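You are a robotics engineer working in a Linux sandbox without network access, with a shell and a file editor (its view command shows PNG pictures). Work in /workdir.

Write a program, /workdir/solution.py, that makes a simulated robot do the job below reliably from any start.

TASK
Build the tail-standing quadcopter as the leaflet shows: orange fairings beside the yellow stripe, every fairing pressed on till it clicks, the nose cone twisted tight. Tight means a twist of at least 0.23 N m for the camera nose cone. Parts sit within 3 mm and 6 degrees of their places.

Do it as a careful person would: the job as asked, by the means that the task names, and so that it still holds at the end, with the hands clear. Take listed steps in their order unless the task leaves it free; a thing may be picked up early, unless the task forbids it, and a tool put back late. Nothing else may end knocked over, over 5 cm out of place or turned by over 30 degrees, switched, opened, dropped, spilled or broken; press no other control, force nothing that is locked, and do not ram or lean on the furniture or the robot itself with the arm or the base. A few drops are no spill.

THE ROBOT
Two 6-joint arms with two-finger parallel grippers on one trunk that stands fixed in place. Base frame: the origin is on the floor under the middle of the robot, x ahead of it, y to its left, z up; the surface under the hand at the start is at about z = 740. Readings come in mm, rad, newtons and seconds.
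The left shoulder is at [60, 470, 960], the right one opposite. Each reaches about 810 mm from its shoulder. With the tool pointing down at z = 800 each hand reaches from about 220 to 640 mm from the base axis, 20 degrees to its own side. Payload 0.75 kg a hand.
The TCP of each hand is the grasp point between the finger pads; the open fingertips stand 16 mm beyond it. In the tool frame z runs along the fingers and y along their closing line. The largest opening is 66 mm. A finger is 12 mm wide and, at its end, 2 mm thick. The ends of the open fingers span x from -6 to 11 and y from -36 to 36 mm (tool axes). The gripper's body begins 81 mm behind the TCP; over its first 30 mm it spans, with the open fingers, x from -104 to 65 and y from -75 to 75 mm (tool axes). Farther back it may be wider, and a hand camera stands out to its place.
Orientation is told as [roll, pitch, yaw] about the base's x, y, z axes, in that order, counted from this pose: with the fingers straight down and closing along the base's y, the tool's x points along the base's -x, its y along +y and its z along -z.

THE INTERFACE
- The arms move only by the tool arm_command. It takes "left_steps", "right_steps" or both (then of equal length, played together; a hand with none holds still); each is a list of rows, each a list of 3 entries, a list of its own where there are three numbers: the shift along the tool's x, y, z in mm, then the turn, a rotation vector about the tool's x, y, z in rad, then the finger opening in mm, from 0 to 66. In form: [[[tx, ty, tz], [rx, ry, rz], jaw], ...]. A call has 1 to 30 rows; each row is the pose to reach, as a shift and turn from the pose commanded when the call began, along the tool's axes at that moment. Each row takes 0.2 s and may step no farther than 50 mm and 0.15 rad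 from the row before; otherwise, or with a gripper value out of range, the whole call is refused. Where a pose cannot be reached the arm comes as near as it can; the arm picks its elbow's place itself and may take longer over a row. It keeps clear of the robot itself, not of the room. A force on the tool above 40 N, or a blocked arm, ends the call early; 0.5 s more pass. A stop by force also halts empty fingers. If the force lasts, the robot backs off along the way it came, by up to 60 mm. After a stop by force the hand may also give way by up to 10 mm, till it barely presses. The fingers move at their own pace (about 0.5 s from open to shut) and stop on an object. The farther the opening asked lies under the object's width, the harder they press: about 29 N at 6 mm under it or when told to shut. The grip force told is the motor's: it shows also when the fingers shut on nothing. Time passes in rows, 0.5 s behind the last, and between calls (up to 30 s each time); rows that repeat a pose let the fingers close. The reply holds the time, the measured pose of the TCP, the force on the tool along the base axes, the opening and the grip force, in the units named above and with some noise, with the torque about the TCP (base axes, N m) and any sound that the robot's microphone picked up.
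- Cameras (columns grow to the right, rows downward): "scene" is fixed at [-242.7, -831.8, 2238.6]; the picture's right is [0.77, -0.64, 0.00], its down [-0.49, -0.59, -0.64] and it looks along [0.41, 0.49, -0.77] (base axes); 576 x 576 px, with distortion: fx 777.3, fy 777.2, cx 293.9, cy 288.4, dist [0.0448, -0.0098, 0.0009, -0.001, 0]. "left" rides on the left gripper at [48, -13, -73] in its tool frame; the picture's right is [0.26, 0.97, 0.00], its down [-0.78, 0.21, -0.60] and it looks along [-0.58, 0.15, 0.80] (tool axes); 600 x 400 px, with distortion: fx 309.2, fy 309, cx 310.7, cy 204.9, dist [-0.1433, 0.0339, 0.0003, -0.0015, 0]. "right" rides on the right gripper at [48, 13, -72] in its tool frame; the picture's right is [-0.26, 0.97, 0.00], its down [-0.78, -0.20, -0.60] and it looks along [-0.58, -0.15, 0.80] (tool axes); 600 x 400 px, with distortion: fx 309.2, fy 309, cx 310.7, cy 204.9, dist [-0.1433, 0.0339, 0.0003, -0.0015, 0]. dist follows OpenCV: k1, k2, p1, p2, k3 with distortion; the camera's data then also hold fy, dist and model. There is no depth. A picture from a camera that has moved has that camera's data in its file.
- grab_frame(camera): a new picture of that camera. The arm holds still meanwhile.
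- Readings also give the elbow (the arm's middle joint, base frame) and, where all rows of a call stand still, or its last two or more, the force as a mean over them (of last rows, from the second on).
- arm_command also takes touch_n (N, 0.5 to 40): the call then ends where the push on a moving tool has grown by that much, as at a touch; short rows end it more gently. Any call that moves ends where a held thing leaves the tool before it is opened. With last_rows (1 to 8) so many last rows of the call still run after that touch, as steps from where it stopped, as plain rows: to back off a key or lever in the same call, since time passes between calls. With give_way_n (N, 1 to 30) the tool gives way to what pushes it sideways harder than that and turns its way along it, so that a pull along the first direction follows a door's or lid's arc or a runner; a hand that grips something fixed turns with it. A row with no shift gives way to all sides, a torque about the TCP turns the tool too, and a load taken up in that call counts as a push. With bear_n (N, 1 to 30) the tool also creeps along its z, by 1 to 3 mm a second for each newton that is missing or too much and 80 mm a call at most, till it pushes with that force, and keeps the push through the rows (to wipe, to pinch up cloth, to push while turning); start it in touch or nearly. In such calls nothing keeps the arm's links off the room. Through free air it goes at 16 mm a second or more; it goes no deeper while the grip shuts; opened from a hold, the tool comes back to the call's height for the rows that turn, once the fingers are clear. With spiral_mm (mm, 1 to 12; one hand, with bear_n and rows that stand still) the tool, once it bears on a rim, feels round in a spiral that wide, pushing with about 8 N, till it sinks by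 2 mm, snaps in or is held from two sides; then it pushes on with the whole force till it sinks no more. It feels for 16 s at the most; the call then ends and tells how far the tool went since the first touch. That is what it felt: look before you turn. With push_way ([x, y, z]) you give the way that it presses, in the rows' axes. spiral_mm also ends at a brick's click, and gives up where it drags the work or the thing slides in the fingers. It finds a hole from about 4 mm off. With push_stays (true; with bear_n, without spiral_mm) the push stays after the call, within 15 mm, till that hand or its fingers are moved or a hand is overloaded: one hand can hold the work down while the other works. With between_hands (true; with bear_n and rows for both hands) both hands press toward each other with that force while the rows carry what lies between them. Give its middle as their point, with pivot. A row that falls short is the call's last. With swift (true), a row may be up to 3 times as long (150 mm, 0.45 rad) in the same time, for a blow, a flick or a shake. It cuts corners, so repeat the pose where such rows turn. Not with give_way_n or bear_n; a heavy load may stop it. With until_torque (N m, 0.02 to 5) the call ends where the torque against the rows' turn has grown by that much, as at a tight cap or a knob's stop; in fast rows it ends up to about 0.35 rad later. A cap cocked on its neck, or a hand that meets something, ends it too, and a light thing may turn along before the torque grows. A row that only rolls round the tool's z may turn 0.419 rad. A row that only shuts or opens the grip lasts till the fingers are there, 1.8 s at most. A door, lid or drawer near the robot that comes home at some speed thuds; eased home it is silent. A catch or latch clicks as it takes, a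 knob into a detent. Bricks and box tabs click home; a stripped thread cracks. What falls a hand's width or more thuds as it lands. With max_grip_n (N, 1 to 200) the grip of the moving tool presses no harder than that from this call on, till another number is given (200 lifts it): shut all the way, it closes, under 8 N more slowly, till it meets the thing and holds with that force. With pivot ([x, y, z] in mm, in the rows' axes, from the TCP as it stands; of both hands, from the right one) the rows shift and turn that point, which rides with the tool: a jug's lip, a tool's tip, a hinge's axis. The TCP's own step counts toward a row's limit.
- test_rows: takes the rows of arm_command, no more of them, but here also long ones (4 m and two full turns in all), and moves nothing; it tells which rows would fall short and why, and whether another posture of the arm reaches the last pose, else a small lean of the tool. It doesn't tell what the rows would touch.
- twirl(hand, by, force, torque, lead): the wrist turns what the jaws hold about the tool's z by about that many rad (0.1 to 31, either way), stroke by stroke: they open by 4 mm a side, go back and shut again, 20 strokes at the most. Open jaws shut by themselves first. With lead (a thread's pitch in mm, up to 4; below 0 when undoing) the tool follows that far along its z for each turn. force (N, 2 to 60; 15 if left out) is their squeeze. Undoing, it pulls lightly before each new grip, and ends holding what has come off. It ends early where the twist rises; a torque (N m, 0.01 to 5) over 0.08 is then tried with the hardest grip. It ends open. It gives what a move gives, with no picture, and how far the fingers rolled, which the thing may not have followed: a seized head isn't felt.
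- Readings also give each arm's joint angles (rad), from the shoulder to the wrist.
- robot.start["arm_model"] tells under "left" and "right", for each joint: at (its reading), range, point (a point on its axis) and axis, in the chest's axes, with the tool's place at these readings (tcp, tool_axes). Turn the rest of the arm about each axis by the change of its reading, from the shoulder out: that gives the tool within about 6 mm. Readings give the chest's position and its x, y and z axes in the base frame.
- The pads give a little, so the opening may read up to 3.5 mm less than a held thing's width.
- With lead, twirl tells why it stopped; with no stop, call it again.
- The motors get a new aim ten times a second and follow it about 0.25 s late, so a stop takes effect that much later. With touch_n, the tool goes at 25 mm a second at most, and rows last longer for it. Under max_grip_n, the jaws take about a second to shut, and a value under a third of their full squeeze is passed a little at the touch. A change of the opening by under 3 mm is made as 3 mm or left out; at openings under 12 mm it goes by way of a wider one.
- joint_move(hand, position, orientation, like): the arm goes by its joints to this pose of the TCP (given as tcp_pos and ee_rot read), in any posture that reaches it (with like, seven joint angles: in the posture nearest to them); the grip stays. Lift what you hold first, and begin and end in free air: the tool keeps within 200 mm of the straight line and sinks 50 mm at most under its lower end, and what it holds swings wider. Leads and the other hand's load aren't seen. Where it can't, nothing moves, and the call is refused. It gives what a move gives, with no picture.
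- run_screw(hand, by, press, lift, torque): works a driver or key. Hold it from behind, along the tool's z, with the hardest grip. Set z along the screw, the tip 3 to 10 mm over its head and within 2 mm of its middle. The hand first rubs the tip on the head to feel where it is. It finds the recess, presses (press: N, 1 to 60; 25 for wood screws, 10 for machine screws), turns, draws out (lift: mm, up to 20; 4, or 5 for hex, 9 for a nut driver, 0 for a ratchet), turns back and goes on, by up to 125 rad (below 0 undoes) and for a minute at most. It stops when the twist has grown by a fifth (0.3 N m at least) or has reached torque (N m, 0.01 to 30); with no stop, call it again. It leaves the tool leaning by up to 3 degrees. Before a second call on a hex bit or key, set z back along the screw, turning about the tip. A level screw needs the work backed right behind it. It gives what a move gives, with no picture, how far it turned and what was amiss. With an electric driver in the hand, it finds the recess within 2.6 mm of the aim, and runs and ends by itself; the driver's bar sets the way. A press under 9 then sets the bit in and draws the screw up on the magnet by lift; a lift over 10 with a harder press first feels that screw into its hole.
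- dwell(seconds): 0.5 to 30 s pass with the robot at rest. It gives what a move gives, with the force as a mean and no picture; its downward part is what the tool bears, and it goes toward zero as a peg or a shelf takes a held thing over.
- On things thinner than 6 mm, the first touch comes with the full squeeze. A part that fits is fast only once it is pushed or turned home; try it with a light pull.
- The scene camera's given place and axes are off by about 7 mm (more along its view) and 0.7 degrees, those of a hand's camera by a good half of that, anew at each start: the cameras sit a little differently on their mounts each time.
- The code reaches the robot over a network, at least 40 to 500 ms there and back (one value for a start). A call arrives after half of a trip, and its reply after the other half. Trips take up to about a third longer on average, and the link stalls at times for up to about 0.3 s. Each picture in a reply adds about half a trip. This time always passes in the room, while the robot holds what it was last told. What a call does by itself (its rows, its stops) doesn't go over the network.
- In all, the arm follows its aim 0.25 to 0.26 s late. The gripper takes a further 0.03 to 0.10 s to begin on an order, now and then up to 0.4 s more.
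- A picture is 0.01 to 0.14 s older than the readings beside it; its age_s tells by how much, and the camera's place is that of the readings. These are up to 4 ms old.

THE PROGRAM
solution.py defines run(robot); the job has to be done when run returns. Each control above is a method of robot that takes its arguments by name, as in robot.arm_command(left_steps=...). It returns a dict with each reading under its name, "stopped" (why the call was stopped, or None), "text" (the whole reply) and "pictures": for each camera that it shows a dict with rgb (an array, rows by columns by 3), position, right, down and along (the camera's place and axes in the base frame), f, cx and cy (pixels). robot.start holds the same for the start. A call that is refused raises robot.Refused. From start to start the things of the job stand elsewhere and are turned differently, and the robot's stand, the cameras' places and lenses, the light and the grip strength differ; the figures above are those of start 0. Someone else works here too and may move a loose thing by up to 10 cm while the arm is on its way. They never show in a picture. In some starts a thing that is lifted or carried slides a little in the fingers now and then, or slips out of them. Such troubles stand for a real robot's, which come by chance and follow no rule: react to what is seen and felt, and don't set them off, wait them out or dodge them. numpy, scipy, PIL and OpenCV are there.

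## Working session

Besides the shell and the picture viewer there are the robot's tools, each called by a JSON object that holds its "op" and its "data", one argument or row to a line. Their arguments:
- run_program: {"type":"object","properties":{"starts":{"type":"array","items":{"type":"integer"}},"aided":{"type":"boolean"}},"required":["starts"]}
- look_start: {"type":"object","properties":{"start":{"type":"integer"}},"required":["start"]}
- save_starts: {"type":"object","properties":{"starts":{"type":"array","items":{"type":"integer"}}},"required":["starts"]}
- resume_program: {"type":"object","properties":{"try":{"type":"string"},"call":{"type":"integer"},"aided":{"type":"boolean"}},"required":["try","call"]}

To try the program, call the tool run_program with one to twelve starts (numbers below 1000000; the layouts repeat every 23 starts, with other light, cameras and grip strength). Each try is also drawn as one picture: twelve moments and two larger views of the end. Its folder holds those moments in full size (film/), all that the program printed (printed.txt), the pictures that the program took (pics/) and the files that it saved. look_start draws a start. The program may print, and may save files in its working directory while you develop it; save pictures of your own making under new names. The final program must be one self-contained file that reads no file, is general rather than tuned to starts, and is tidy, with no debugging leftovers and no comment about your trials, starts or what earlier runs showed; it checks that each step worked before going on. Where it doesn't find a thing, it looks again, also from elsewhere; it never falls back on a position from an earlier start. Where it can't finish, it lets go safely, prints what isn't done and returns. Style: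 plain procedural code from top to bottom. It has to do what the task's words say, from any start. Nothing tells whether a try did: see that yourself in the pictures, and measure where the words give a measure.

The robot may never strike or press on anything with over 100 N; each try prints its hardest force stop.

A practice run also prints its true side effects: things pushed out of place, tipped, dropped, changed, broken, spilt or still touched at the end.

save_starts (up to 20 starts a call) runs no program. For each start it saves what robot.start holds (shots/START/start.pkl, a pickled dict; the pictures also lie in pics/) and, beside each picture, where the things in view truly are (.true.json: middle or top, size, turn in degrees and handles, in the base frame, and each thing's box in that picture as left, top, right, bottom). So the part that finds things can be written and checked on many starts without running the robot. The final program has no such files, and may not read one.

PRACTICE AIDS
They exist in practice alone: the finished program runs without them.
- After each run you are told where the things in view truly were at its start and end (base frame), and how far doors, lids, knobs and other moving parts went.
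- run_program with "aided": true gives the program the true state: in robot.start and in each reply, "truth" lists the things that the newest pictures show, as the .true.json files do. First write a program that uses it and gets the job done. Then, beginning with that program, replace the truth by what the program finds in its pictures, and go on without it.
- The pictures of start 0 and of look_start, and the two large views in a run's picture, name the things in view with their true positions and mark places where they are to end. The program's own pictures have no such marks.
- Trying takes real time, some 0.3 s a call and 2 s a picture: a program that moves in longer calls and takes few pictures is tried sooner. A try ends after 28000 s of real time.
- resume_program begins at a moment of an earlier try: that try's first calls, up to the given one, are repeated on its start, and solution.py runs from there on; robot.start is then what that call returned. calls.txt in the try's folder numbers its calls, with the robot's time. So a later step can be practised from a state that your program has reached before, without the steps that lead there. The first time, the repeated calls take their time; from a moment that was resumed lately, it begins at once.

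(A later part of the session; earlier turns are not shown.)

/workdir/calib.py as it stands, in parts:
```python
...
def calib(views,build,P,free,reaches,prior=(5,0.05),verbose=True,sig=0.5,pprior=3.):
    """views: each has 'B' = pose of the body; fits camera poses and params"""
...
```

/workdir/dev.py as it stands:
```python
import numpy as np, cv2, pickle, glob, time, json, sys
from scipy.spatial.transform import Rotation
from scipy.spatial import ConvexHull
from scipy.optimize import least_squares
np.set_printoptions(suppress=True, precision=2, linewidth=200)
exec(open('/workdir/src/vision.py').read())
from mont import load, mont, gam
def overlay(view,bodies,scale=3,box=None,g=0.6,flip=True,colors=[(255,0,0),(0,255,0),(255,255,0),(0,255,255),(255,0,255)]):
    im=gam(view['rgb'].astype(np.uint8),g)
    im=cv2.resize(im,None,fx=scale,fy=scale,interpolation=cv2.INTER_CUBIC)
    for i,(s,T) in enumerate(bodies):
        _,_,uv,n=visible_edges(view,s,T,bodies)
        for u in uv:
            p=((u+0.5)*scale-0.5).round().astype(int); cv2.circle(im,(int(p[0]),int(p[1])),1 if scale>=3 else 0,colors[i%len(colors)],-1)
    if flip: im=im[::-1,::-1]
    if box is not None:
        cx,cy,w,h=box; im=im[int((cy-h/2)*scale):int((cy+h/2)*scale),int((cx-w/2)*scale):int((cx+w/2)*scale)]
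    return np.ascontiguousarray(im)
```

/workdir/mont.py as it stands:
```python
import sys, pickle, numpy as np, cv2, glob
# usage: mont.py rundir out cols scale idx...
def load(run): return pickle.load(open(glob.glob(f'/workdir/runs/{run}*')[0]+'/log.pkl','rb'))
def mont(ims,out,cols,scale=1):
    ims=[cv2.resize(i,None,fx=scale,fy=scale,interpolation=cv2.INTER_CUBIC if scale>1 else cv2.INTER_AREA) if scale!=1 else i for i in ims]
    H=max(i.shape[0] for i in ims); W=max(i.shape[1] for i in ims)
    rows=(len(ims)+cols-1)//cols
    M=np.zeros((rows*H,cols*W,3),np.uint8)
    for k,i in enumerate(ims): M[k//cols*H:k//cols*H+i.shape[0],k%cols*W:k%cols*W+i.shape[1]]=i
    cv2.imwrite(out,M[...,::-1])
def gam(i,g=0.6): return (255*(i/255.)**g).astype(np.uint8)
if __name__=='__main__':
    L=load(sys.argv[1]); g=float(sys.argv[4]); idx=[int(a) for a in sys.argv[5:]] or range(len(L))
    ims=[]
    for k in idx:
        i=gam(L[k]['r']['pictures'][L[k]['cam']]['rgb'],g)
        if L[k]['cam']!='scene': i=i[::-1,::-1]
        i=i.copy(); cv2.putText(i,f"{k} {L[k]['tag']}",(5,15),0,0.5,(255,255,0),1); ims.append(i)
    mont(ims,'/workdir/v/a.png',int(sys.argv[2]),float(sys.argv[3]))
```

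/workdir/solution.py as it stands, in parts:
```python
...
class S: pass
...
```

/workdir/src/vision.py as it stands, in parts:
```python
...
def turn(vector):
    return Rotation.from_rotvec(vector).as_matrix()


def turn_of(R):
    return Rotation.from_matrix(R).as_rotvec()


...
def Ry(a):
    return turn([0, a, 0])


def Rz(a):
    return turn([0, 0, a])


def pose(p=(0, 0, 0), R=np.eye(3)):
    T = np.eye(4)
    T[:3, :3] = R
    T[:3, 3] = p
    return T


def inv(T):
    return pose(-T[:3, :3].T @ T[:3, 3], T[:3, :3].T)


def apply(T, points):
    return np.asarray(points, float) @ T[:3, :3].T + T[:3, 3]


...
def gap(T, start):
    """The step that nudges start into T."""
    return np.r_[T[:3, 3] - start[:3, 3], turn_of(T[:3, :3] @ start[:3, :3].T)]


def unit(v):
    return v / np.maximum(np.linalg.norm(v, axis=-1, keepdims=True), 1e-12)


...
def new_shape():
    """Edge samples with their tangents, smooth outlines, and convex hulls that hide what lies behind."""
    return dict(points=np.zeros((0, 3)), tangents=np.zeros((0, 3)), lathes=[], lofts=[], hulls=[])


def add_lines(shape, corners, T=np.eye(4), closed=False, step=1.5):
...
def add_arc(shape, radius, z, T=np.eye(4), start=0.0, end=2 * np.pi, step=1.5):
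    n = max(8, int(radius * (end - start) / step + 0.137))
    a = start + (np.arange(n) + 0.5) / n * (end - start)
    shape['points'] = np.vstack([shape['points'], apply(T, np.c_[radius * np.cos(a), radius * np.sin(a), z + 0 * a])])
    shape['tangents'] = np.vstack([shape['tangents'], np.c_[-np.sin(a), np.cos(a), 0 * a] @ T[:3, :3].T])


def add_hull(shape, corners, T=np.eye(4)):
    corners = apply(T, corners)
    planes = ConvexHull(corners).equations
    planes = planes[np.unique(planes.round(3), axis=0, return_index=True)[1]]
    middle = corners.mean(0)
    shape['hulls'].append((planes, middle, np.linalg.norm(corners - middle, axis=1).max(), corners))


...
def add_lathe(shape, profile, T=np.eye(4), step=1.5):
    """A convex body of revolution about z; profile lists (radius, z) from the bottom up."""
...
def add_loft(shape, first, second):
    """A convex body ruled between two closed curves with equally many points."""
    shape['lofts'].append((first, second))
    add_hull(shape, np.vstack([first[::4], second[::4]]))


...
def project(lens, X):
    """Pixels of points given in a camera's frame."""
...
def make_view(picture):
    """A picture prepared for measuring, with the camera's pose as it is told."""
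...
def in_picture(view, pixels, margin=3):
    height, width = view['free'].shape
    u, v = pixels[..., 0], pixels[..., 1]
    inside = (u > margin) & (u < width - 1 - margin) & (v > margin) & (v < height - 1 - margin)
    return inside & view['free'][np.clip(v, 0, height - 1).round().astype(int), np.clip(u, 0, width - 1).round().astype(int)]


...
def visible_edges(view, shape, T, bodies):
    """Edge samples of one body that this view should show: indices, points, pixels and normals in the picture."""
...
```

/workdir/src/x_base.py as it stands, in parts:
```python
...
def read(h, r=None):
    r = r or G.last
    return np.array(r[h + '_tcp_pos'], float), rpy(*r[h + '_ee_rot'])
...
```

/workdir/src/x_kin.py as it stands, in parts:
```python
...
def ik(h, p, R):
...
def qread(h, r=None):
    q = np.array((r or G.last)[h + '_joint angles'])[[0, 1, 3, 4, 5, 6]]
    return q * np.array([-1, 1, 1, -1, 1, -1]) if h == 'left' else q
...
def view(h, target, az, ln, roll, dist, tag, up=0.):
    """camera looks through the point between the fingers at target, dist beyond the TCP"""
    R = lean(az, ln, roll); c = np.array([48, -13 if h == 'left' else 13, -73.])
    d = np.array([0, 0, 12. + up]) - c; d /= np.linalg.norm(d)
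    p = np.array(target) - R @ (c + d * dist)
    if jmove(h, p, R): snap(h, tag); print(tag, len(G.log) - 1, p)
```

View /workdir/v/a.png

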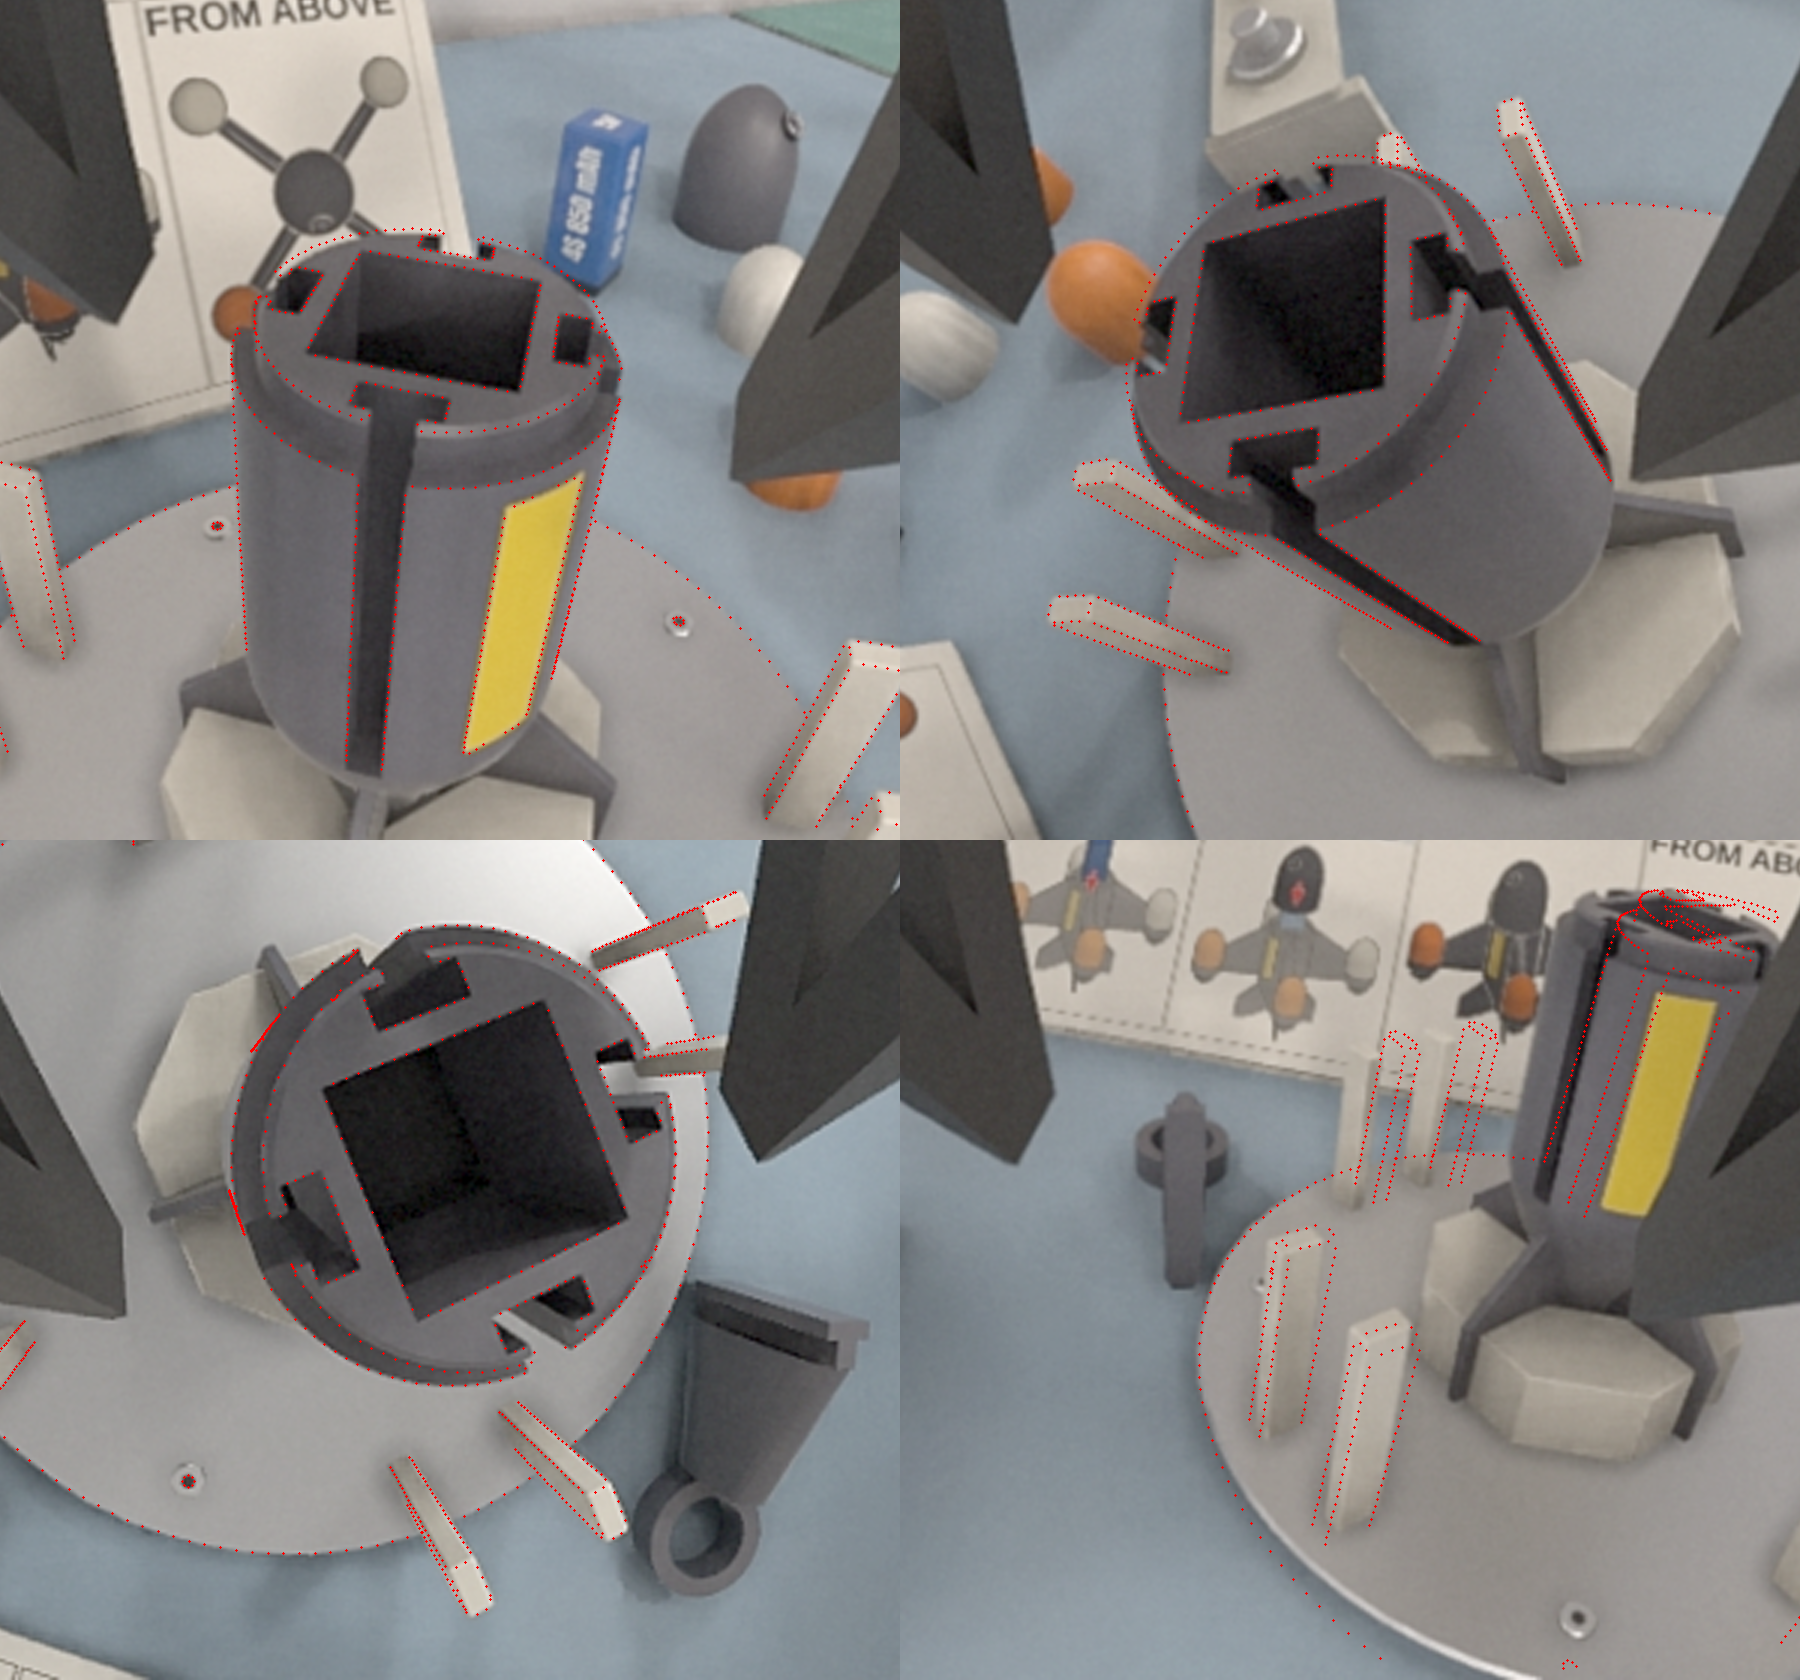

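```bash
cd /workdir; cat > t3.py <<'EOF'
from calib import *
def esf(img,a,b):
    a=np.array(a,float);b=np.array(b,float);t=unit(b-a);n=np.array([-t[1],t[0]])
    yy,xx=np.mgrid[:img.shape[0],:img.shape[1]]
    for it in range(3):
        s=(xx-a[0])*t[0]+(yy-a[1])*t[1]; d=(xx-a[0])*n[0]+(yy-a[1])*n[1]
        m=(s>0)&(s<np.linalg.norm(b-a))&(abs(d)<7)
        from scipy.special import erf
        f=lambda p:(p[0]+p[1]*erf((d[m]-p[2]-p[3]*s[m]-p[5]*s[m]**2)/p[4])-img[m])
        r=least_squares(f,[img[m].mean(),(img[m&(d>3)].mean()-img[m&(d<-3)].mean())/2,0,0,1,0]); p=r.x
    D=d[m]-p[2]-p[3]*s[m]-p[5]*s[m]**2; I=img[m]
    xs=np.arange(-4,4.1,0.5)
    return p,np.array([I[abs(D-x)<0.15].mean() for x in xs])
for st in range(0,10):
    s=pickle.load(open(f'shots/{st}/start.pkl','rb'))
    for c in ['left']:
        im=s['pictures'][c]['rgb'].astype(float)[...,1]
        # locate inner edge of one finger
        pts=[]
        for y in (345,390):
            row=im[y,400:470]; g=np.diff(row); pts.append((400+np.argmin(g),y))
        p,e=esf(im,*pts); print(st,pts,round(p[4],2),e.round(0), 'noise',(im[370:395,470:500]-cv2.blur(im,(5,5))[370:395,470:500]).std().round(1))
EOF
python3 t3.py 2>&1 | grep -v Warn
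```

```text
0 [(np.int64(436), 345), (np.int64(442), 390)] 0.87 [ 29.  29.  28.  29.  26.  27.  35.  55.  88. 120. 141. 145. 147. 144. 144. 145. 143.] noise 1.1
1 [(np.int64(427), 345), (np.int64(433), 390)] 0.85 [ 23.  23.  23.  22.  20.  17.  29.  59.  97. 144. 176. 181. 181. 180. 178. 178. 178.] noise 1.0
2 [(np.int64(413), 345), (np.int64(419), 390)] 0.65 [ 26.  25.  25.  26.  23.  22.  27.  35.  70.  98. 107. 115. 110. 113. 108. 114. 110.] noise 4.9
3 [(np.int64(423), 345), (np.int64(430), 390)] 0.55 [ 28.  28.  28.  27.  27.  25.  25.  36.  66. 104. 113. 113. 111. 111. 110. 110. 110.] noise 0.7
4 [(np.int64(420), 345), (np.int64(427), 390)] 0.8 [ 21.  21.  21.  20.  19.  18.  24.  44.  69. 104. 123. 124. 123. 124. 121. 122. 120.] noise 0.9
5 [(np.int64(428), 345), (np.int64(435), 390)] 0.86 [ 23.  24.  23.  23.  20.  19.  31.  61. 103. 150. 183. 189. 189. 187. 186. 186. 186.] noise 0.7
6 [(np.int64(429), 345), (np.int64(436), 390)] 0.56 [ 34.  35.  34.  35.  32.  32.  33.  46.  79. 114. 124. 136. 122. 129. 123. 124. 124.] noise 1.4
7 [(np.int64(420), 345), (np.int64(427), 390)] 1.33 [ 23.  24.  23.  22.  24.  29.  46.  72. 104. 127. 160. 164. 183. 173. 184. 172. 182.] noise 5.6
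8 [(np.int64(403), 345), (np.int64(427), 390)] 1.42 [ 22.  23.  22.  23.  20.  20.  32.  48.  79. 105. 120. 122. 125. 125. 140. 135. 137.] noise 0.7
9 [(np.int64(415), 345), (np.int64(421), 390)] 0.69 [ 33.  32.  32.  32.  29.  24.  34.  62. 113. 184. 214. 216. 213. 210. 208. 209. 208.] noise 12.7
```

```bash
cd /workdir; cat >> src/vision.py <<'EOF'


def edge_maps(view, blur):
    """Edge contrast for eight directions of the normal, saturated so that faint edges count too."""
    if blur not in view:
        tone = cv2.GaussianBlur(view['rgb'], (0, 0), 1.0)
        gx, gy = (cv2.Sobel(tone, cv2.CV_32F, *d, scale=0.125) for d in ((1, 0), (0, 1)))
        xx, xy, yy = (gx * gx).mean(2), (gx * gy).mean(2), (gy * gy).mean(2)
        size = np.sqrt(xx + yy)
        clear = np.clip((size - 0.6) / (1.5 + 0.025 * tone.mean(2)), 0, 1) * view['free']
        angle = 0.5 * np.arctan2(2 * xy, xx - yy)
        maps = [(clear * np.cos(angle - k * np.pi / 8) ** 12).astype(np.float32) for k in range(8)]
        view[blur] = np.array([cv2.GaussianBlur(m, (0, 0), blur) - cv2.GaussianBlur(m, (0, 0), 3 * blur + 3) for m in maps])
    return view[blur]


def edge_score(view, pixels, normals, blur):
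    """Mean edge response for sets of samples; the last axis but one runs over the samples."""
    maps = edge_maps(view, blur)
    way = np.round(np.arctan2(normals[..., 1], normals[..., 0]) * 8 / np.pi).astype(int) % 8
    u = np.clip(pixels[..., 0] + 0.5, 0, maps.shape[2] - 1).astype(int)
    v = np.clip(pixels[..., 1] + 0.5, 0, maps.shape[1] - 1).astype(int)
    return (maps[way, v, u] * in_picture(view, pixels, 1)).mean(-1)


def aim_camera(view, bodies, pivot, angle, shift):
    """Search for the camera's pose: turns up to angle about the pivot, shifts up to shift pixels."""
    parts = [(T,) + visible_edges(view, shape, T, bodies)[1:] for shape, T in bodies]
    points = np.vstack([apply(T, P) for T, P, _, _ in parts])
    normals = np.vstack([n for _, _, _, n in parts])
    pick = np.linspace(0, len(points) - 1, min(len(points), 300)).astype(int)
    points, normals = points[pick], normals[pick]
    steps = np.arange(-shift, shift + 1, 2.0)
    shifts = np.stack(np.meshgrid(steps, steps), -1).reshape(-1, 1, 2)
    turns = np.linspace(-angle, angle, 2 * int(angle / 0.035 + 0.5) + 1)
    trials = []
    for w in itertools.product(turns, repeat=3):
        if np.linalg.norm(w) < 1.1 * angle + 1e-6:
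            T = pose(pivot) @ pose(R=turn(w)) @ pose(-pivot) @ view['T']
            score = edge_score(view, project(view['lens'], apply(inv(T), points)) + shifts, normals, 2.0)
            du, dv = shifts[score.argmax(), 0] * apply(inv(T), points)[:, 2].mean() / view['lens']['f']
            trials.append((score.max(), T @ pose((-du, -dv, 0))))
    trials.sort(key=lambda trial: -trial[0])
    return [T for _, T in trials[:3]]
EOF
sed -i 's/^import numpy as np, cv2, pickle, glob, time, json, sys/import numpy as np, cv2, pickle, glob, time, json, sys, itertools/' dev.py
cat > t4.py <<'EOF'
from calib import *
def wing(p):
    s=new_shape(); h=p['w']/2; n=p['nw']/2; H=64.
    add_lines(s,[(x,y,H) for x,y in [(p['x1'],-n),(p['t'],-n),(p['t'],-h),(0,-h),(0,h),(p['t'],h),(p['t'],n),(p['x1'],n)]],step=1.2)
    for x in (0,p['t']):
        for y in (-h,h): add_lines(s,[(x,y,p['zc']),(x,y,H)])
    add_lines(s,[(p['c'],-h+p['c'],p['z0']),(p['c'],h-p['c'],p['z0'])],step=1.2)
    add_hull(s,[(x,y,z) for x in (0,p['t']) for y in (-h,h) for z in (p['zc'],H)])
    add_hull(s,[(x,y,z) for x in (p['t'],p['x1']) for y in (-n,n) for z in (0,H)])
    a=np.arange(128)*np.pi/64; u=np.cos(a); th=np.sin(a)*(1+p['a']*u)
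    root=np.c_[p['x1']+0*a,p['tr']/2*th,p['r0']+(p['r1']-p['r0'])/2*(1+u)]; tip=np.c_[p['x2']+0*a,p['tt']/2*th,p['t0']+(p['t1']-p['t0'])/2*(1+u)]
    add_loft(s,root,tip)
    add_lines(s,root[::4],closed=True,step=9); add_lines(s,tip[::4],closed=True,step=9)
    T=pose((p['xr'],0,0))
    add_lathe(s,[(p['Ro'],0),(p['Ro'],p['h'])],T); add_arc(s,p['Ro'],p['h'],T); add_arc(s,p['Ri'],p['h'],T); add_arc(s,p['Ro2'],0.3,T)
    return s
P=dict(w=11.2,nw=5.2,t=4.4,x1=10.3,zc=3,c=0.5,z0=0,a=0,tr=10,tt=9,r0=0,r1=64,t0=0,t1=33,x2=58,xr=73.5,Ro=16.5,Ro2=16.5,Ri=11,h=12)
if __name__=='__main__':
    L=load('005'); M=pickle.load(open('masks0.pkl','rb'))
    B=pose([404,320,740],Rz(np.radians(-17)))@pose([-45,0,0]); V=[]
    for e in L[6:18]:
        v=make_view(e['r']['pictures'][e['cam']]); v['free']=M[e['cam']]; v['B']=B; V.append(v)
        tcp=np.array(e['state']['left_tcp_pos'])
        v['T']=pose(tcp)@pose(R=turn(np.radians([0.3,-1.7,-3.1])))@pose(-tcp)@v['T']
        v['T']=aim_camera(v,[(wing(P),B)],tcp,0.035,24)[0]; v['told']=v['T'].copy()
    free=list(P)
    calib(V,wing,P,free,[(6,0),(5,0),(4,0),(4,1),(4,1),(3,1),(3,1),(2,1),(2,1),(1.5,1),(1.5,1)])
    for v,e in zip(V,L[6:18]):
        d=gap(v['T'],make_view(e['r']['pictures'][e['cam']])['told']); print(d[:3],np.degrees(d[3:]))
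    mont([overlay(V[k],[(wing(P),B)],3,(290,255,220,200)) for k in [1,2,4,6,9,10]],'v/a.png',3)
EOF
python3 t4.py
```

```text
[0.92 0.88 0.89 0.89 0.89 0.89 0.84 0.85 0.97 0.85 0.92 0.87]
{'w': 11.03, 'nw': 5.36, 't': 4.25, 'x1': 10.64, 'zc': 3.0, 'c': 0.7, 'z0': 2.04, 'a': 0.02, 'tr': 14.38, 'tt': 12.46, 'r0': -2.54, 'r1': 65.37, 't0': -2.29, 't1': 35.28, 'x2': 53.74, 'xr': 71.93, 'Ro': 17.39, 'Ro2': 17.29, 'Ri': 11.72, 'h': 12.3}
[-3.21  0.94 -3.97] [-1.77 -1.01 -3.44]
[-1.49  0.7  -3.44] [-0.32 -1.3  -4.02]
[-0.9   0.77 -3.74] [-0.91 -1.28 -3.4 ]
[-0.12  1.59 -3.21] [-1.4  -0.79 -3.21]
[-0.14 -0.53 -0.89] [ 0.25 -2.45 -3.24]
[-2.81 -2.66 -3.5 ] [ 0.42 -0.02 -4.64]
[-1.23 -1.55 -1.88] [-0.52 -1.04 -3.9 ]
[-1.32  1.08 -5.35] [-1.19 -1.4  -3.16]
[-2.23 -0.28 -1.76] [-0.38 -0.84 -3.69]
[-2.9  -0.49 -1.75] [-0.51 -0.89 -3.65]
[-3.67 -0.69 -1.2 ] [-0.69  0.86 -3.61]
[-3.3  -1.02 -1.54] [-0.47 -0.98 -3.79]
```

View /workdir/v/a.png

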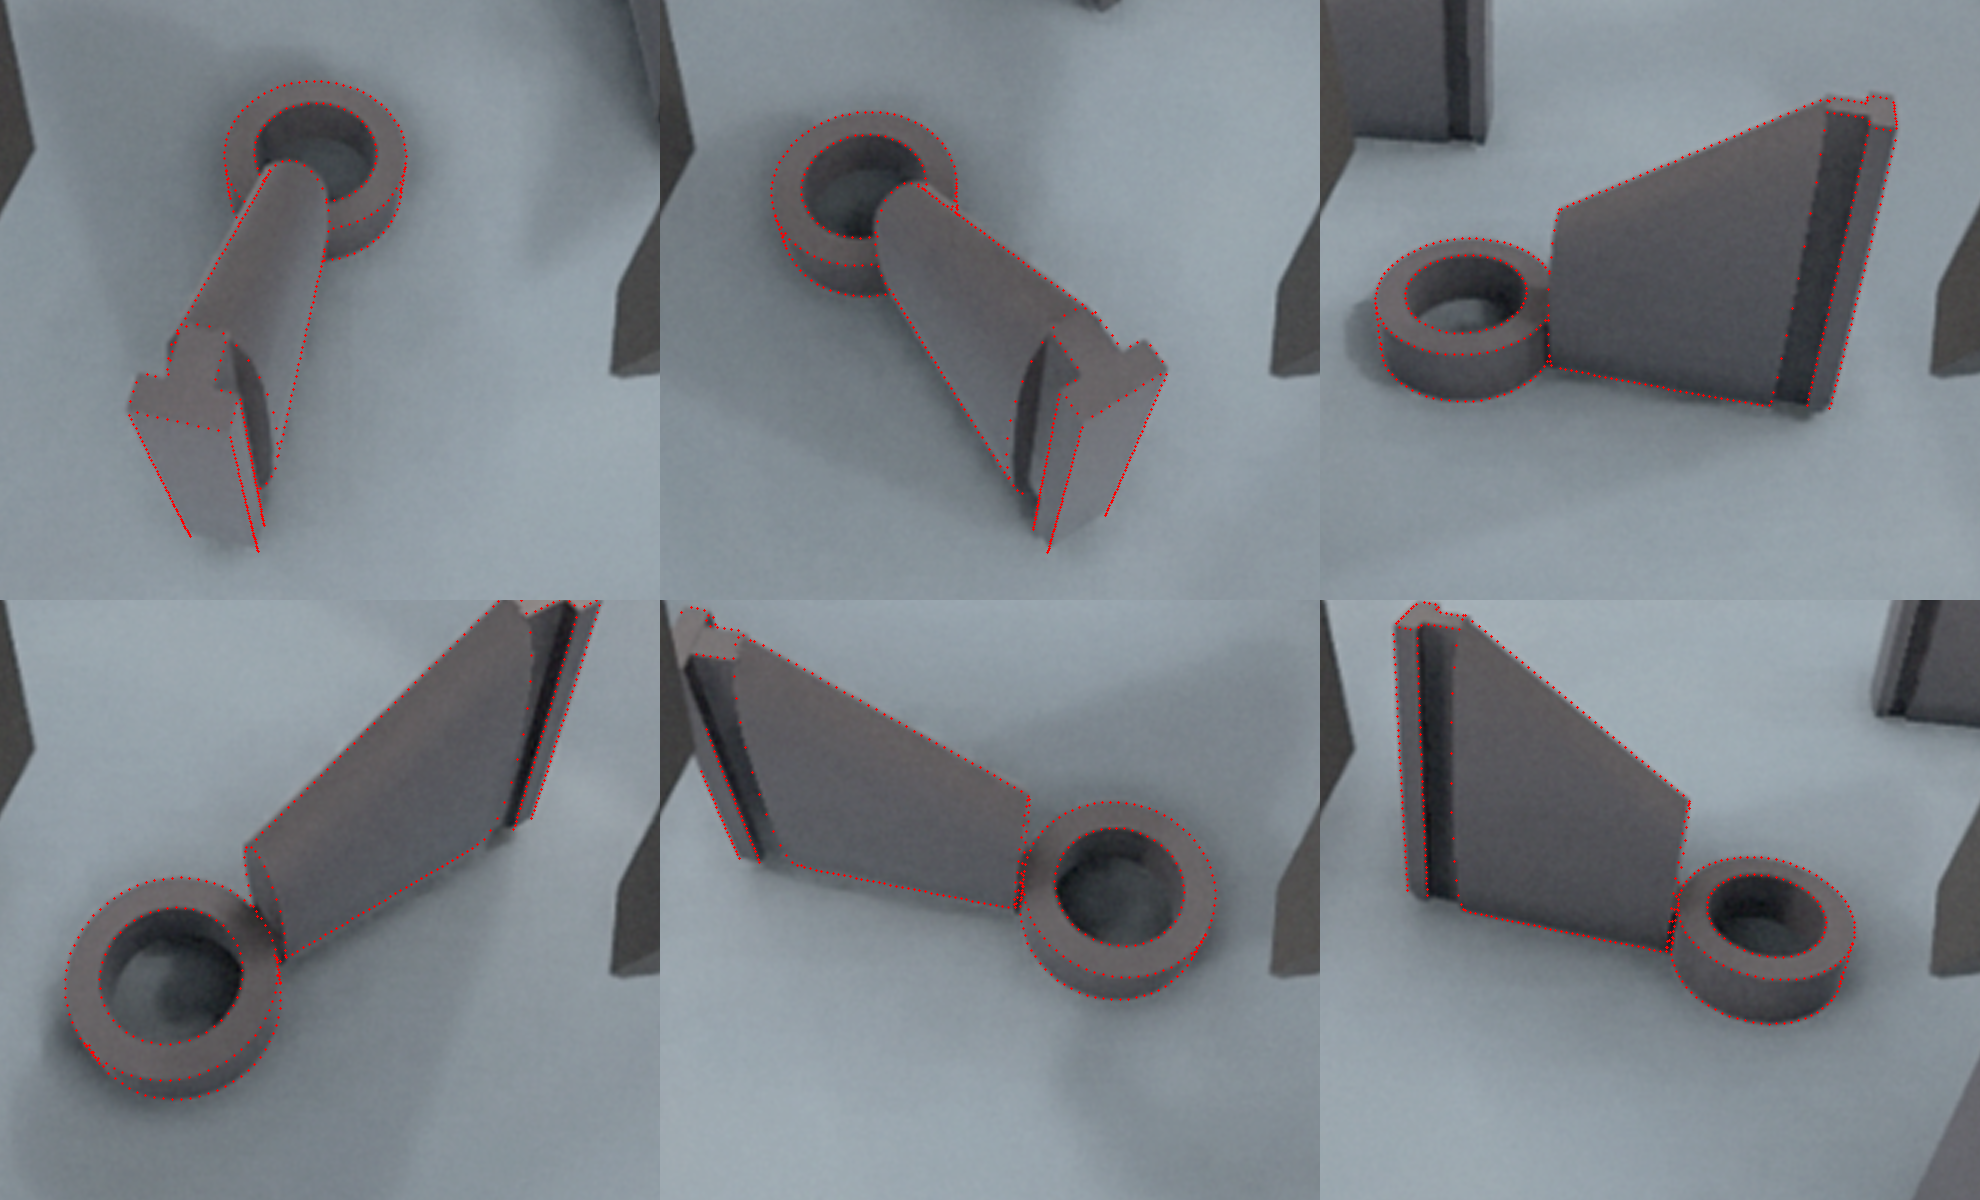

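```bash
cd /workdir; cat > t5.py <<'EOF'
import pickle
exec(open('src/x_base.py').read()); exec(open('src/x_kin.py').read())
ML=pickle.load(open('runs/005_start0/mlog.pkl','rb'))
prev={}
for i,m in enumerate(ML):
    h=m['h']; qc=ik(h,*m['cmd']); q=qread(h,m['r']); q2=ik(h,*read(h,m['r']))
    if h in prev and (i<14 or i>76 or 16<i<32):
        print(i,h[0],'q',np.round(q,1),'mv',np.round((qc-prev[h])*1000).astype(int),'lag',np.round((qc-q)*1000).astype(int), 'ik-q',np.round((q2-q)*1000).astype(int) if q2 is not None else None)
    prev[h]=qc
EOF
python3 t5.py
```

```text
2 l q [-0.8  0.8  1.   0.   1.  -0. ] mv [ -14  290 -205    7 -347  -17] lag [ -7   6 -12   4  -8  -5] ik-q [-1 -2  2  0 -2 -1]
3 l q [-0.8  1.   0.4 -0.   1.5  0.9] mv [  26  254 -553  -10  474  901] lag [  4 -15  37   0 -21   5] ik-q [ 1  1  0 -1  0 -1]
4 l q [-0.8  0.8  0.8 -0.   1.1  1.8] mv [  15 -207  433  -10 -401  891] lag [  4 -32  19   3 -14   6] ik-q [ 1  0 -1  0 -1 -1]
5 l q [-0.8  0.7  1.1 -0.   0.7  2.6] mv [  -9 -105  237   -2 -307  868] lag [ -4 -28  15   4  -9   9] ik-q [ 1  2 -3  0  4  0]
6 l q [-0.8  0.7  1.1 -0.   0.6  2.9] mv [ -13  -10   68   10 -111  296] lag [ -4 -26  16   0 -15   1] ik-q [ 0  1 -2  1  3 -3]
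7 l q [-0.8  0.6  1.2 -0.   0.6  3. ] mv [  26 -140  103  -31  -32   45] lag [  1 -24  16  -1 -12   6] ik-q [-1  1 -1  1  2 -2]
8 l q [-0.8  0.5  1.2 -0.   0.9  1.4] mv [  -31  -115   -19    36   343 -1589] lag [ -7 -19  -3   2  -2  -9] ik-q [-1  0  2 -1 -1  0]
9 l q [-0.8  0.5  1.3 -0.   0.8  0. ] mv [    0    25    95     0  -120 -1396] lag [ -5   4   9   3 -10  -9] ik-q [-1 -2  2 -1 -3 -1]
10 l q [-0.8  0.6  1.2  0.   0.8 -0. ] mv [  -7  130 -154    6  -63  -10] lag [-5  5 -9  3 -9 -5] ik-q [-1 -2  3  1 -2 -2]
11 l q [-0.8  0.6  1.2  0.   0.8 -0. ] mv [ 0  4 -7  0  3  0] lag [-5  6 -8  3 -6 -5] ik-q [-1  1  0  1 -1 -2]
12 l q [-0.8  0.6  1.2  0.   0.8 -0. ] mv [ 0  4 -7  0  3  0] lag [-5  4 -7  3 -4 -5] ik-q [-1 -1 -1  0  0 -1]
13 l q [-0.8  0.6  1.2  0.   0.8 -0. ] mv [ 0  4 -7  0  3  0] lag [-5  7 -8  3 -5 -5] ik-q [-1  1 -1  0  0 -1]
17 l q [-0.8  0.6  1.1  0.   0.8 -0. ] mv [ 0  4 -7  0  3  0] lag [ -3   7 -10   3  -3  -5] ik-q [ 0  0  1  1 -1 -2]
18 l q [-0.8  0.6  1.1  0.   0.8 -0. ] mv [ 0  4 -7  0  3  0] lag [ -3   6 -10   3  -2  -5] ik-q [ 1 -1  0  1  0 -1]
19 l q [-0.8  0.6  1.1  0.   0.8 -0. ] mv [ 0 -4  7  0 -3  0] lag [-3  2 -1  3 -7 -5] ik-q [ 1  0  1  1 -1 -1]
20 l q [-0.8  0.6  1.1  0.   0.8 -0. ] mv [ 0 -4  7  0 -3  0] lag [ -3  -2   6   3 -10  -5] ik-q [ 0  0  0  1 -1 -1]
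21 l q [-0.8  0.6  1.1  0.   0.8 -0. ] mv [ 0 -4  7  0 -3  0] lag [-3 -6 11  3 -9 -5] ik-q [ 0  0  0  1  0 -1]
22 l q [-0.8  0.6  1.1  0.   0.8 -0. ] mv [ 0 -4  7  0 -3  0] lag [ -3 -10  13   3 -11  -5] ik-q [ 0  0  0  1 -1 -2]
23 l q [-0.8  0.6  1.1  0.   0.8 -0. ] mv [ 0 -4  7  0 -3  0] lag [ -3 -14  13   3 -10  -5] ik-q [ 0  0  0  1  0 -2]
24 l q [-0.8  0.6  1.2  0.   0.8 -0. ] mv [ 0 -4  7  0 -3  0] lag [ -3 -18  13   3 -11  -5] ik-q [ 0  0  0  1  2 -2]
25 l q [-0.8  0.6  1.2  0.   0.8 -0. ] mv [ 0 -4  7  0 -3  0] lag [ -3 -21  11   3 -11  -5] ik-q [ 0  1  0  1 -1 -2]
26 l q [-0.8  0.6  1.2  0.   0.8 -0. ] mv [ 0 -4  7  0 -3  0] lag [ -3 -23   6   3  -9  -5] ik-q [ 0  0 -1  1  1 -3]
27 l q [-0.8  0.6  1.2  0.   0.8 -0. ] mv [ 0 -4  7  0 -3  0] lag [ -3 -26  12   3 -10  -5] ik-q [ 0 -2  2  1 -1 -3]
28 l q [-0.8  0.6  1.2  0.   0.8 -0. ] mv [ 0 -4  7  0 -3  0] lag [ -3 -23  10   3  -9  -5] ik-q [-1  0  2  1 -1 -3]
29 l q [-0.8  0.6  1.2  0.   0.8 -0. ] mv [ 0 -4  7  0 -3  0] lag [ -3 -27  14   3 -11  -5] ik-q [-1 -1  2  1 -2 -3]
30 l q [-0.8  0.6  1.2  0.   0.8 -0. ] mv [ 0 -4  7  0 -3  0] lag [ -3 -24  11   3  -9  -5] ik-q [ 0  0  0  1  0 -3]
31 l q [-0.8  0.6  1.2  0.   0.8 -0. ] mv [  0   8 -13   0   6   0] lag [ -3 -16  -2   3  -6  -5] ik-q [ 0  0  1  0 -2 -1]
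77 l q [-0.6  0.3  1.6  0.   1.1 -0.1] mv [ 153 -338  396   16  380 -113] lag [  3 -12   1   6   0  -6] ik-q [-1 -1  1  1 -1 -1]
78 l q [-0.4  0.6  1.6 -0.1  1.4 -0.1] mv [234 304  12 -68 291  32] lag [3 8 5 8 6 0] ik-q [-1  0  1  0 -2 -1]
79 l q [-0.4  0.3  2.1 -0.   0.8 -0.1] mv [ -34 -311  482   46 -605  -51] lag [ -8 -14  13  21 -11 -16] ik-q [-1  1  0  0 -1  1]
80 l q [-0.4  0.3  2.1 -0.   0.8  0.7] mv [ 54   0   0   0   0 805] lag [  7 -10   4  14   1   2] ik-q [ 0 -1  1  0 -1  0]
81 l q [-0.4  0.3  2.  -0.   0.8  1.5] mv [ 39  38 -62   0  24 859] lag [ 6  9 -9 14 -2  0] ik-q [ 0  0  0 -2 -2  1]
82 l q [-0.   0.4  2.  -0.5  1.   2.2] mv [ 328   81  -33 -509  143  653] lag [  6   7 -11   6   1   0] ik-q [ 1  0  0 -2  0  0]
83 l q [-0.6  0.4  1.9  0.5  1.   1. ] mv [ -617     2   -47   987    60 -1228] lag [ -2   6  -9  15   5 -14] ik-q [ 1 -1  0  0  0  0]
84 l q [-0.4  0.3  1.9 -0.   0.9  2.3] mv [ 286  -35    1 -479 -172 1322] lag [  6 -11  -4   7   4   6] ik-q [ 0  1  0 -1  0  0]
85 l q [-0.4  0.1  2.1 -0.   0.9  0.7] mv [  -12  -213   179     0    33 -1583] lag [ -5  -9   7  12  -1 -12] ik-q [-1  0  0  0  1  1]
86 l q [-0.5  0.3  2.  -0.   0.8 -1. ] mv [ -117   165  -101     0   -64 -1687] lag [ -2  10  -7  10  -6 -13] ik-q [ 1  1 -1 -1  1 -1]
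87 l q [-0.5  0.3  1.9 -0.   0.9 -1.7] mv [   3   48  -80    0   32 -747] lag [  1  11  -8  12   1 -10] ik-q [ 0  0  0  1  0 -1]
88 l q [-0.8  0.5  1.8  0.4  1.1 -2.3] mv [-284  153 -168  431  258 -517] lag [ -2  17 -12  14   9  -5] ik-q [ 0  0  1  1 -1  0]
89 l q [-0.4  0.4  1.9 -0.   0.9 -2.4] mv [ 313 -122  116 -431 -237 -100] lag [  4 -12   6   7  -5 -14] ik-q [ 0  1  0  0  0 -1]
90 l q [-0.6 -0.1  1.9 -0.   1.3 -0. ] mv [-117 -478   22    0  456 2327] lag [-5 -4  0  5  3  7] ik-q [ 0 -1  0  0 -2 -1]
91 r q [ 0.8  0.9  0.8 -0.   1.2  0. ] mv [  387   868 -1021    -5  -196   -49] lag [ -2  -5   9   4 -20  -4] ik-q [ 0  1 -2  0  1  2]
92 r q [ 0.8  0.7  1.1  0.   0.8 -2.6] mv [  -32  -150   320    20  -432 -2659] lag [ -6 -32  20   6 -16 -16] ik-q [ 0  0 -1  0  0 -1]
93 r q [ 0.8  0.7  1.1  0.   0.6 -2.9] mv [  13  -10   68  -10 -111 -296] lag [  6 -31  17   0 -17  -4] ik-q [ 1 -1  0 -2  0  5]
94 r q [ 0.8  0.8  0.9  0.   1.  -1.6] mv [ -25   86 -260   10  401 1334] lag [-4 -3  3  6 -9  8] ik-q [ 1 -1  1 -1 -1  2]
95 r q [ 0.7  0.2  1.6  0.   1.2 -0. ] mv [ -86 -617  744   -9  135 1575] lag [ -3 -12   4  -1   1  11] ik-q [ 1  0  2  0 -4  0]
96 r q [0.4 0.4 1.8 0.3 1.1 0.9] mv [-240  270  151  341  -55  937] lag [ -4   5  15   0 -10  12] ik-q [ 1 -1  1 -1 -1  1]
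97 r q [ 0.7  0.3  2.  -0.2  0.8  1.5] mv [ 308 -107  181 -581 -281  652] lag [  4 -15  15 -12 -10  13] ik-q [ 0  0  0 -1  0  2]
98 r q [ 1.1  0.5  2.  -0.9  1.1  2.4] mv [ 362  197   11 -686  232  853] lag [ 8 12  8 -5  5 11] ik-q [ 0  0 -1  0  0  1]
99 r q [ 0.9  0.2  2.4 -1.1  0.5  1.9] mv [-208 -342  390 -140 -597 -578] lag [ -4 -12  11   6  -6 -19] ik-q [ 0  0 -1 -2  1  3]
100 r q [ 0.5  0.2  1.8 -0.   0.9  0.1] mv [ -429    73  -578  1037   456 -1707] lag [ -2  11 -10  -2   2  -2] ik-q [0 1 1 0 0 1]
101 r q [0.4 0.8 1.1 0.  1.4 0. ] mv [ -65  600 -742   33  489  -81] lag [-3  5 -4 -8 -1  1] ik-q [-1  1  1  0 -1  2]
102 r q [ 0.5  0.5  1.9 -0.6  0.3  0.9] mv [   83  -364   885  -642 -1150   838] lag [  2 -17  10 -20  -8  17] ik-q [ 1  0  0 -9  0 10]
103 r q [ 0.3  0.4  1.6  0.   0.8 -0. ] mv [-148  -72 -367  642  546 -906] lag [ -3 -21 -11  -1   6  -3] ik-q [ 0 -1  1  3 -2 -3]
104 r q [ 0.3  0.8  1.2 -0.   0.9  0.2] mv [ -29  349 -407  -66   62  180] lag [ -5   3  -4 -12  -3   8] ik-q [ 1  1  0 -2  1  1]
105 r q [ 0.4  0.7  1.6 -1.2  0.3  1.5] mv [  103   -98   477 -1221  -569  1403] lag [  0 -24  15 -48  -5  45] ik-q [ -1   0   1 -10  -1   9]
106 r q [ 0.4  0.9  1.   0.   0.8 -0. ] mv [   17   187  -588  1287   499 -1579] lag [  3  -3   7  -1 -11  -5] ik-q [ 0 -1  2 -1 -1  0]
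107 r q [ 0.3  0.4  1.5  0.   0.9 -0. ] mv [ -91 -495  432   -1  150   -2] lag [ -1 -23  13  -9  -1   3] ik-q [ 0  1 -1 -1  0  0]
```

```bash
cd /workdir
cat > src/head.py <<'EOF'
import itertools

import cv2
import numpy as np
from scipy.optimize import least_squares
from scipy.spatial import ConvexHull
from scipy.spatial.transform import Rotation

EOF
cat > src/arm0.py <<'EOF'
import pickle, time
np.set_printoptions(suppress=True, precision=2, linewidth=200)
HANDS = ('left', 'right')
DOWN = np.diag([-1.0, 1.0, -1.0])
SHOULDER = {'left': np.array([60.0, 470.0, 960.0]), 'right': np.array([60.0, -470.0, 960.0])}
UPPER_ARM, FOREARM, HAND_LENGTH, ELBOW_OFFSET = 305.85, 300.0, 199.75, 0.19595
state = dict(mlog=[], log=[])
arms = {}

def forward(hand, q):
    base = Rz(q[0])
    forearm = base @ Ry(q[1] + q[2])
    R = forearm @ Rz(q[3]) @ Ry(q[4]) @ Rz(q[5])
    elbow = SHOULDER[hand] + base @ Ry(q[1] + ELBOW_OFFSET)[:, 2] * UPPER_ARM
    return pose(elbow + forearm[:, 2] * FOREARM + R[:, 2] * HAND_LENGTH, R)

def joints_for(hand, T, reach=604.0):
    wrist = T[:3, 3] - HAND_LENGTH * T[:3, 2] - SHOULDER[hand]
    span = np.linalg.norm(wrist)
    if not 200 < span < reach:
        return None
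    bend = np.arccos((span ** 2 - UPPER_ARM ** 2 - FOREARM ** 2) / (2 * UPPER_ARM * FOREARM))
    rise = np.arctan2(np.hypot(*wrist[:2]), wrist[2]) - np.arctan2(FOREARM * np.sin(bend), UPPER_ARM + FOREARM * np.cos(bend))
    base = np.arctan2(wrist[1], wrist[0])
    M = (Rz(base) @ Ry(rise + bend)).T @ T[:3, :3]
    q = np.array([base, rise - ELBOW_OFFSET, bend + ELBOW_OFFSET, np.arctan2(M[1, 2], M[0, 2]),
                  np.arccos(np.clip(M[2, 2], -1, 1)), np.arctan2(M[2, 1], -M[2, 0])])
    return q if q[1] < 1.2 and q[4] < 2.17 and abs(q[3]) < 3.0 and abs(q[5]) < 3.0 else None

def reading(hand):
    reply = state['reply']
    return pose(reply[hand + '_tcp_pos'], Rotation.from_euler('xyz', reply[hand + '_ee_rot']).as_matrix() @ DOWN)

def leaning(az, ln, roll=0.):
    return Rz(np.radians(az)) @ Ry(-np.radians(ln)) @ DOWN @ Rz(np.radians(roll))

def begin(robot):
    state.update(robot=robot, reply=robot.start)
    for hand in HANDS:
        q = joints_for(hand, reading(hand))
        arms[hand] = dict(aim=reading(hand), jaw=66.0, q=q, way=np.zeros(6), edges=np.array([[-4, -22, -10, -6, -8, -7], [4, 7, 12, 6, 2, 7]]) / 1000)

def play(hand, poses, **options):
    arm = arms[hand]
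    for first in range(0, len(poses), 22):
        part = poses[first:first + 22]
        steps = [inv(arm['aim']) @ T for T in part]
        rows = [[S[:3, 3].tolist(), turn_of(S[:3, :3]).tolist(), float(arm['jaw'])] for S in steps]
        reply = state['robot'].arm_command(**{hand + '_steps': rows}, **options)
        state['reply'] = reply
        arm['aim'] = part[-1]
        state['mlog'].append(dict(h=hand, cmd=arm['aim'], n=len(rows), r={k: v for k, v in reply.items() if k not in ('truth', 'pictures', 'text')}))
        ex = [l for l in reply['text'].split('\n') if not l.startswith(('left_', 'right_', 'chest', 'clock')) and 'joints allow' not in l]
        if ex or reply['stopped']: print('   !!', reply['stopped'], ex)

def joint_path(hand, q0, q1, step=45, rstep=0.14):
    n = 1
    while True:
        P = [forward(hand, q0 + (q1 - q0) * k / n) for k in range(n + 1)]
        if all(np.linalg.norm(gap(a, b)[:3]) < step and np.linalg.norm(gap(a, b)[3:]) < rstep for a, b in zip(P, P[1:])): return P[1:]
        n += 1

def drive(hand, goal, hold=1, dead=0.0004):
    arm = arms[hand]
    q1 = joints_for(hand, goal); q = joints_for(hand, reading(hand), 605.8)
    if q1 is None: print('unreachable', goal[:3, 3]); return False
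    e = q1 - q
    lag = np.where(e > dead, arm['edges'][1], np.where(e < -dead, arm['edges'][0], arm['edges'].mean(0)))
    P = joint_path(hand, joints_for(hand, arm['aim'], 605.8), q1 + lag)
    play(hand, P + P[-1:] * hold)
    now = joints_for(hand, reading(hand), 605.8)
    seen = q1 + lag - now; moved = now - q
    for j in range(6):
        if abs(e[j]) > dead:
            s = int(e[j] > 0); change = seen[j] - arm['edges'][s, j]
            arm['edges'][s, j] += change * (1 if abs(e[j]) < 0.05 else 0.5)
    state['mlog'][-1].update(goal=goal, e=e, after=q1 - now, lag=seen)
    return True

def snap(c, tag=''):
    r = state['robot'].grab_frame(camera=c)
    state['log'].append(dict(tag=tag, cam=c, r=r, state={k: v for k, v in state['reply'].items() if k not in ('truth', 'pictures', 'arm_model')}))
def dump():
    pickle.dump(state['log'], open('log.pkl', 'wb')); pickle.dump(state['mlog'], open('mlog.pkl', 'wb'))
EOF
cat > src/e3.py <<'EOF'
def run(robot):
    begin(robot)
    F = np.array([t['centre'] for t in robot.start['truth'] if 'fusel' in t['name']][0]); F[2] = 860
    rng = np.random.default_rng(1)
    home = {'left': pose([330, 330, 1010], leaning(-30, 10)), 'right': pose([330, -400, 1010], leaning(20, 10))}
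    for h in HANDS: drive(h, home[h])
    for h in HANDS:
        d = F - SHOULDER[h]; az0 = np.degrees(np.arctan2(d[1], d[0])); c = np.array([48, -13 if h == 'left' else 13, -73.])
        sg = 1 if h == 'right' else -1
        drive(h, pose([470, -sg * 250, 1020], leaning(0, 60)))
        for w in (66, 50, 35, 20, 8, 0):
            arms[h]['jaw'] = w; play(h, [arms[h]['aim']] * 3); snap(h, 'jaw')
        arms[h]['jaw'] = 66
        n = 0
        while n < 16:
            R = leaning(az0 + rng.uniform(-40, 40), rng.uniform(0, 55), rng.uniform(-60, 60))
            dirn = unit(np.array([rng.uniform(10, 40), 0, 12.]) - c)
            p = F - R @ (c + dirn * rng.uniform(130, 260))
            T = pose(p, R); q = joints_for(h, T, 595)
            if q is None or p[2] < 905 or q[4] < 0.3: continue
            drive(h, pose(reading(h)[:3, 3] * [1, 1, 0] + [0, 0, 950], reading(h)[:3, :3])) if reading(h)[2, 3] < 930 and joints_for(h, pose(reading(h)[:3, 3] * [1, 1, 0] + [0, 0, 950], reading(h)[:3, :3])) is not None else None
            drive(h, T); snap(h, 'jig'); n += 1
        R = leaning(az0, 40); p = F + Rz(np.radians(az0)) @ [-95, 0, 50]
        drive(h, pose(p + [0, 0, 30], R))
        for k, s in enumerate([(0, 0, 0), (0, 4, 0), (0, 0, 0), (0, -4, 0), (0, 0, 0), (0, 0, 5), (0, 0, 0), (0, 0, -5), (4, 0, 0), (0, 0, 0), (-4, 0, 0), (0.7, 0.7, -1)]):
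            T = pose(p + Rz(np.radians(az0)) @ s, R); out = []
            for it in range(5):
                drive(h, T); out.append(Rz(-np.radians(az0)) @ gap(reading(h), T)[:3])
            print(h, s, *np.round(out, 1), np.degrees(gap(reading(h), T)[3:]))
            if k < 10: snap(h, 'small')
        print(arms[h]['edges'] * 1000)
        drive(h, home[h])
        r = robot.joint_move(hand=h, position=[340., -sg * 340., 1000.], orientation=[0, -0.2, 0.]); print(r[h + '_tcp_pos'], r[h + '_ee_rot'], r['clock'] - state['reply']['clock'])
        state['reply'] = r; arms[h]['aim'] = pose([340., -sg * 340., 1000.], Ry(-0.2) @ DOWN)
        drive(h, home[h]); drive(h, home[h]); print(gap(reading(h), home[h]))
    dump()
EOF
cat src/head.py src/vision.py src/arm0.py src/e3.py > solution.py
```

```text
(no output)
```

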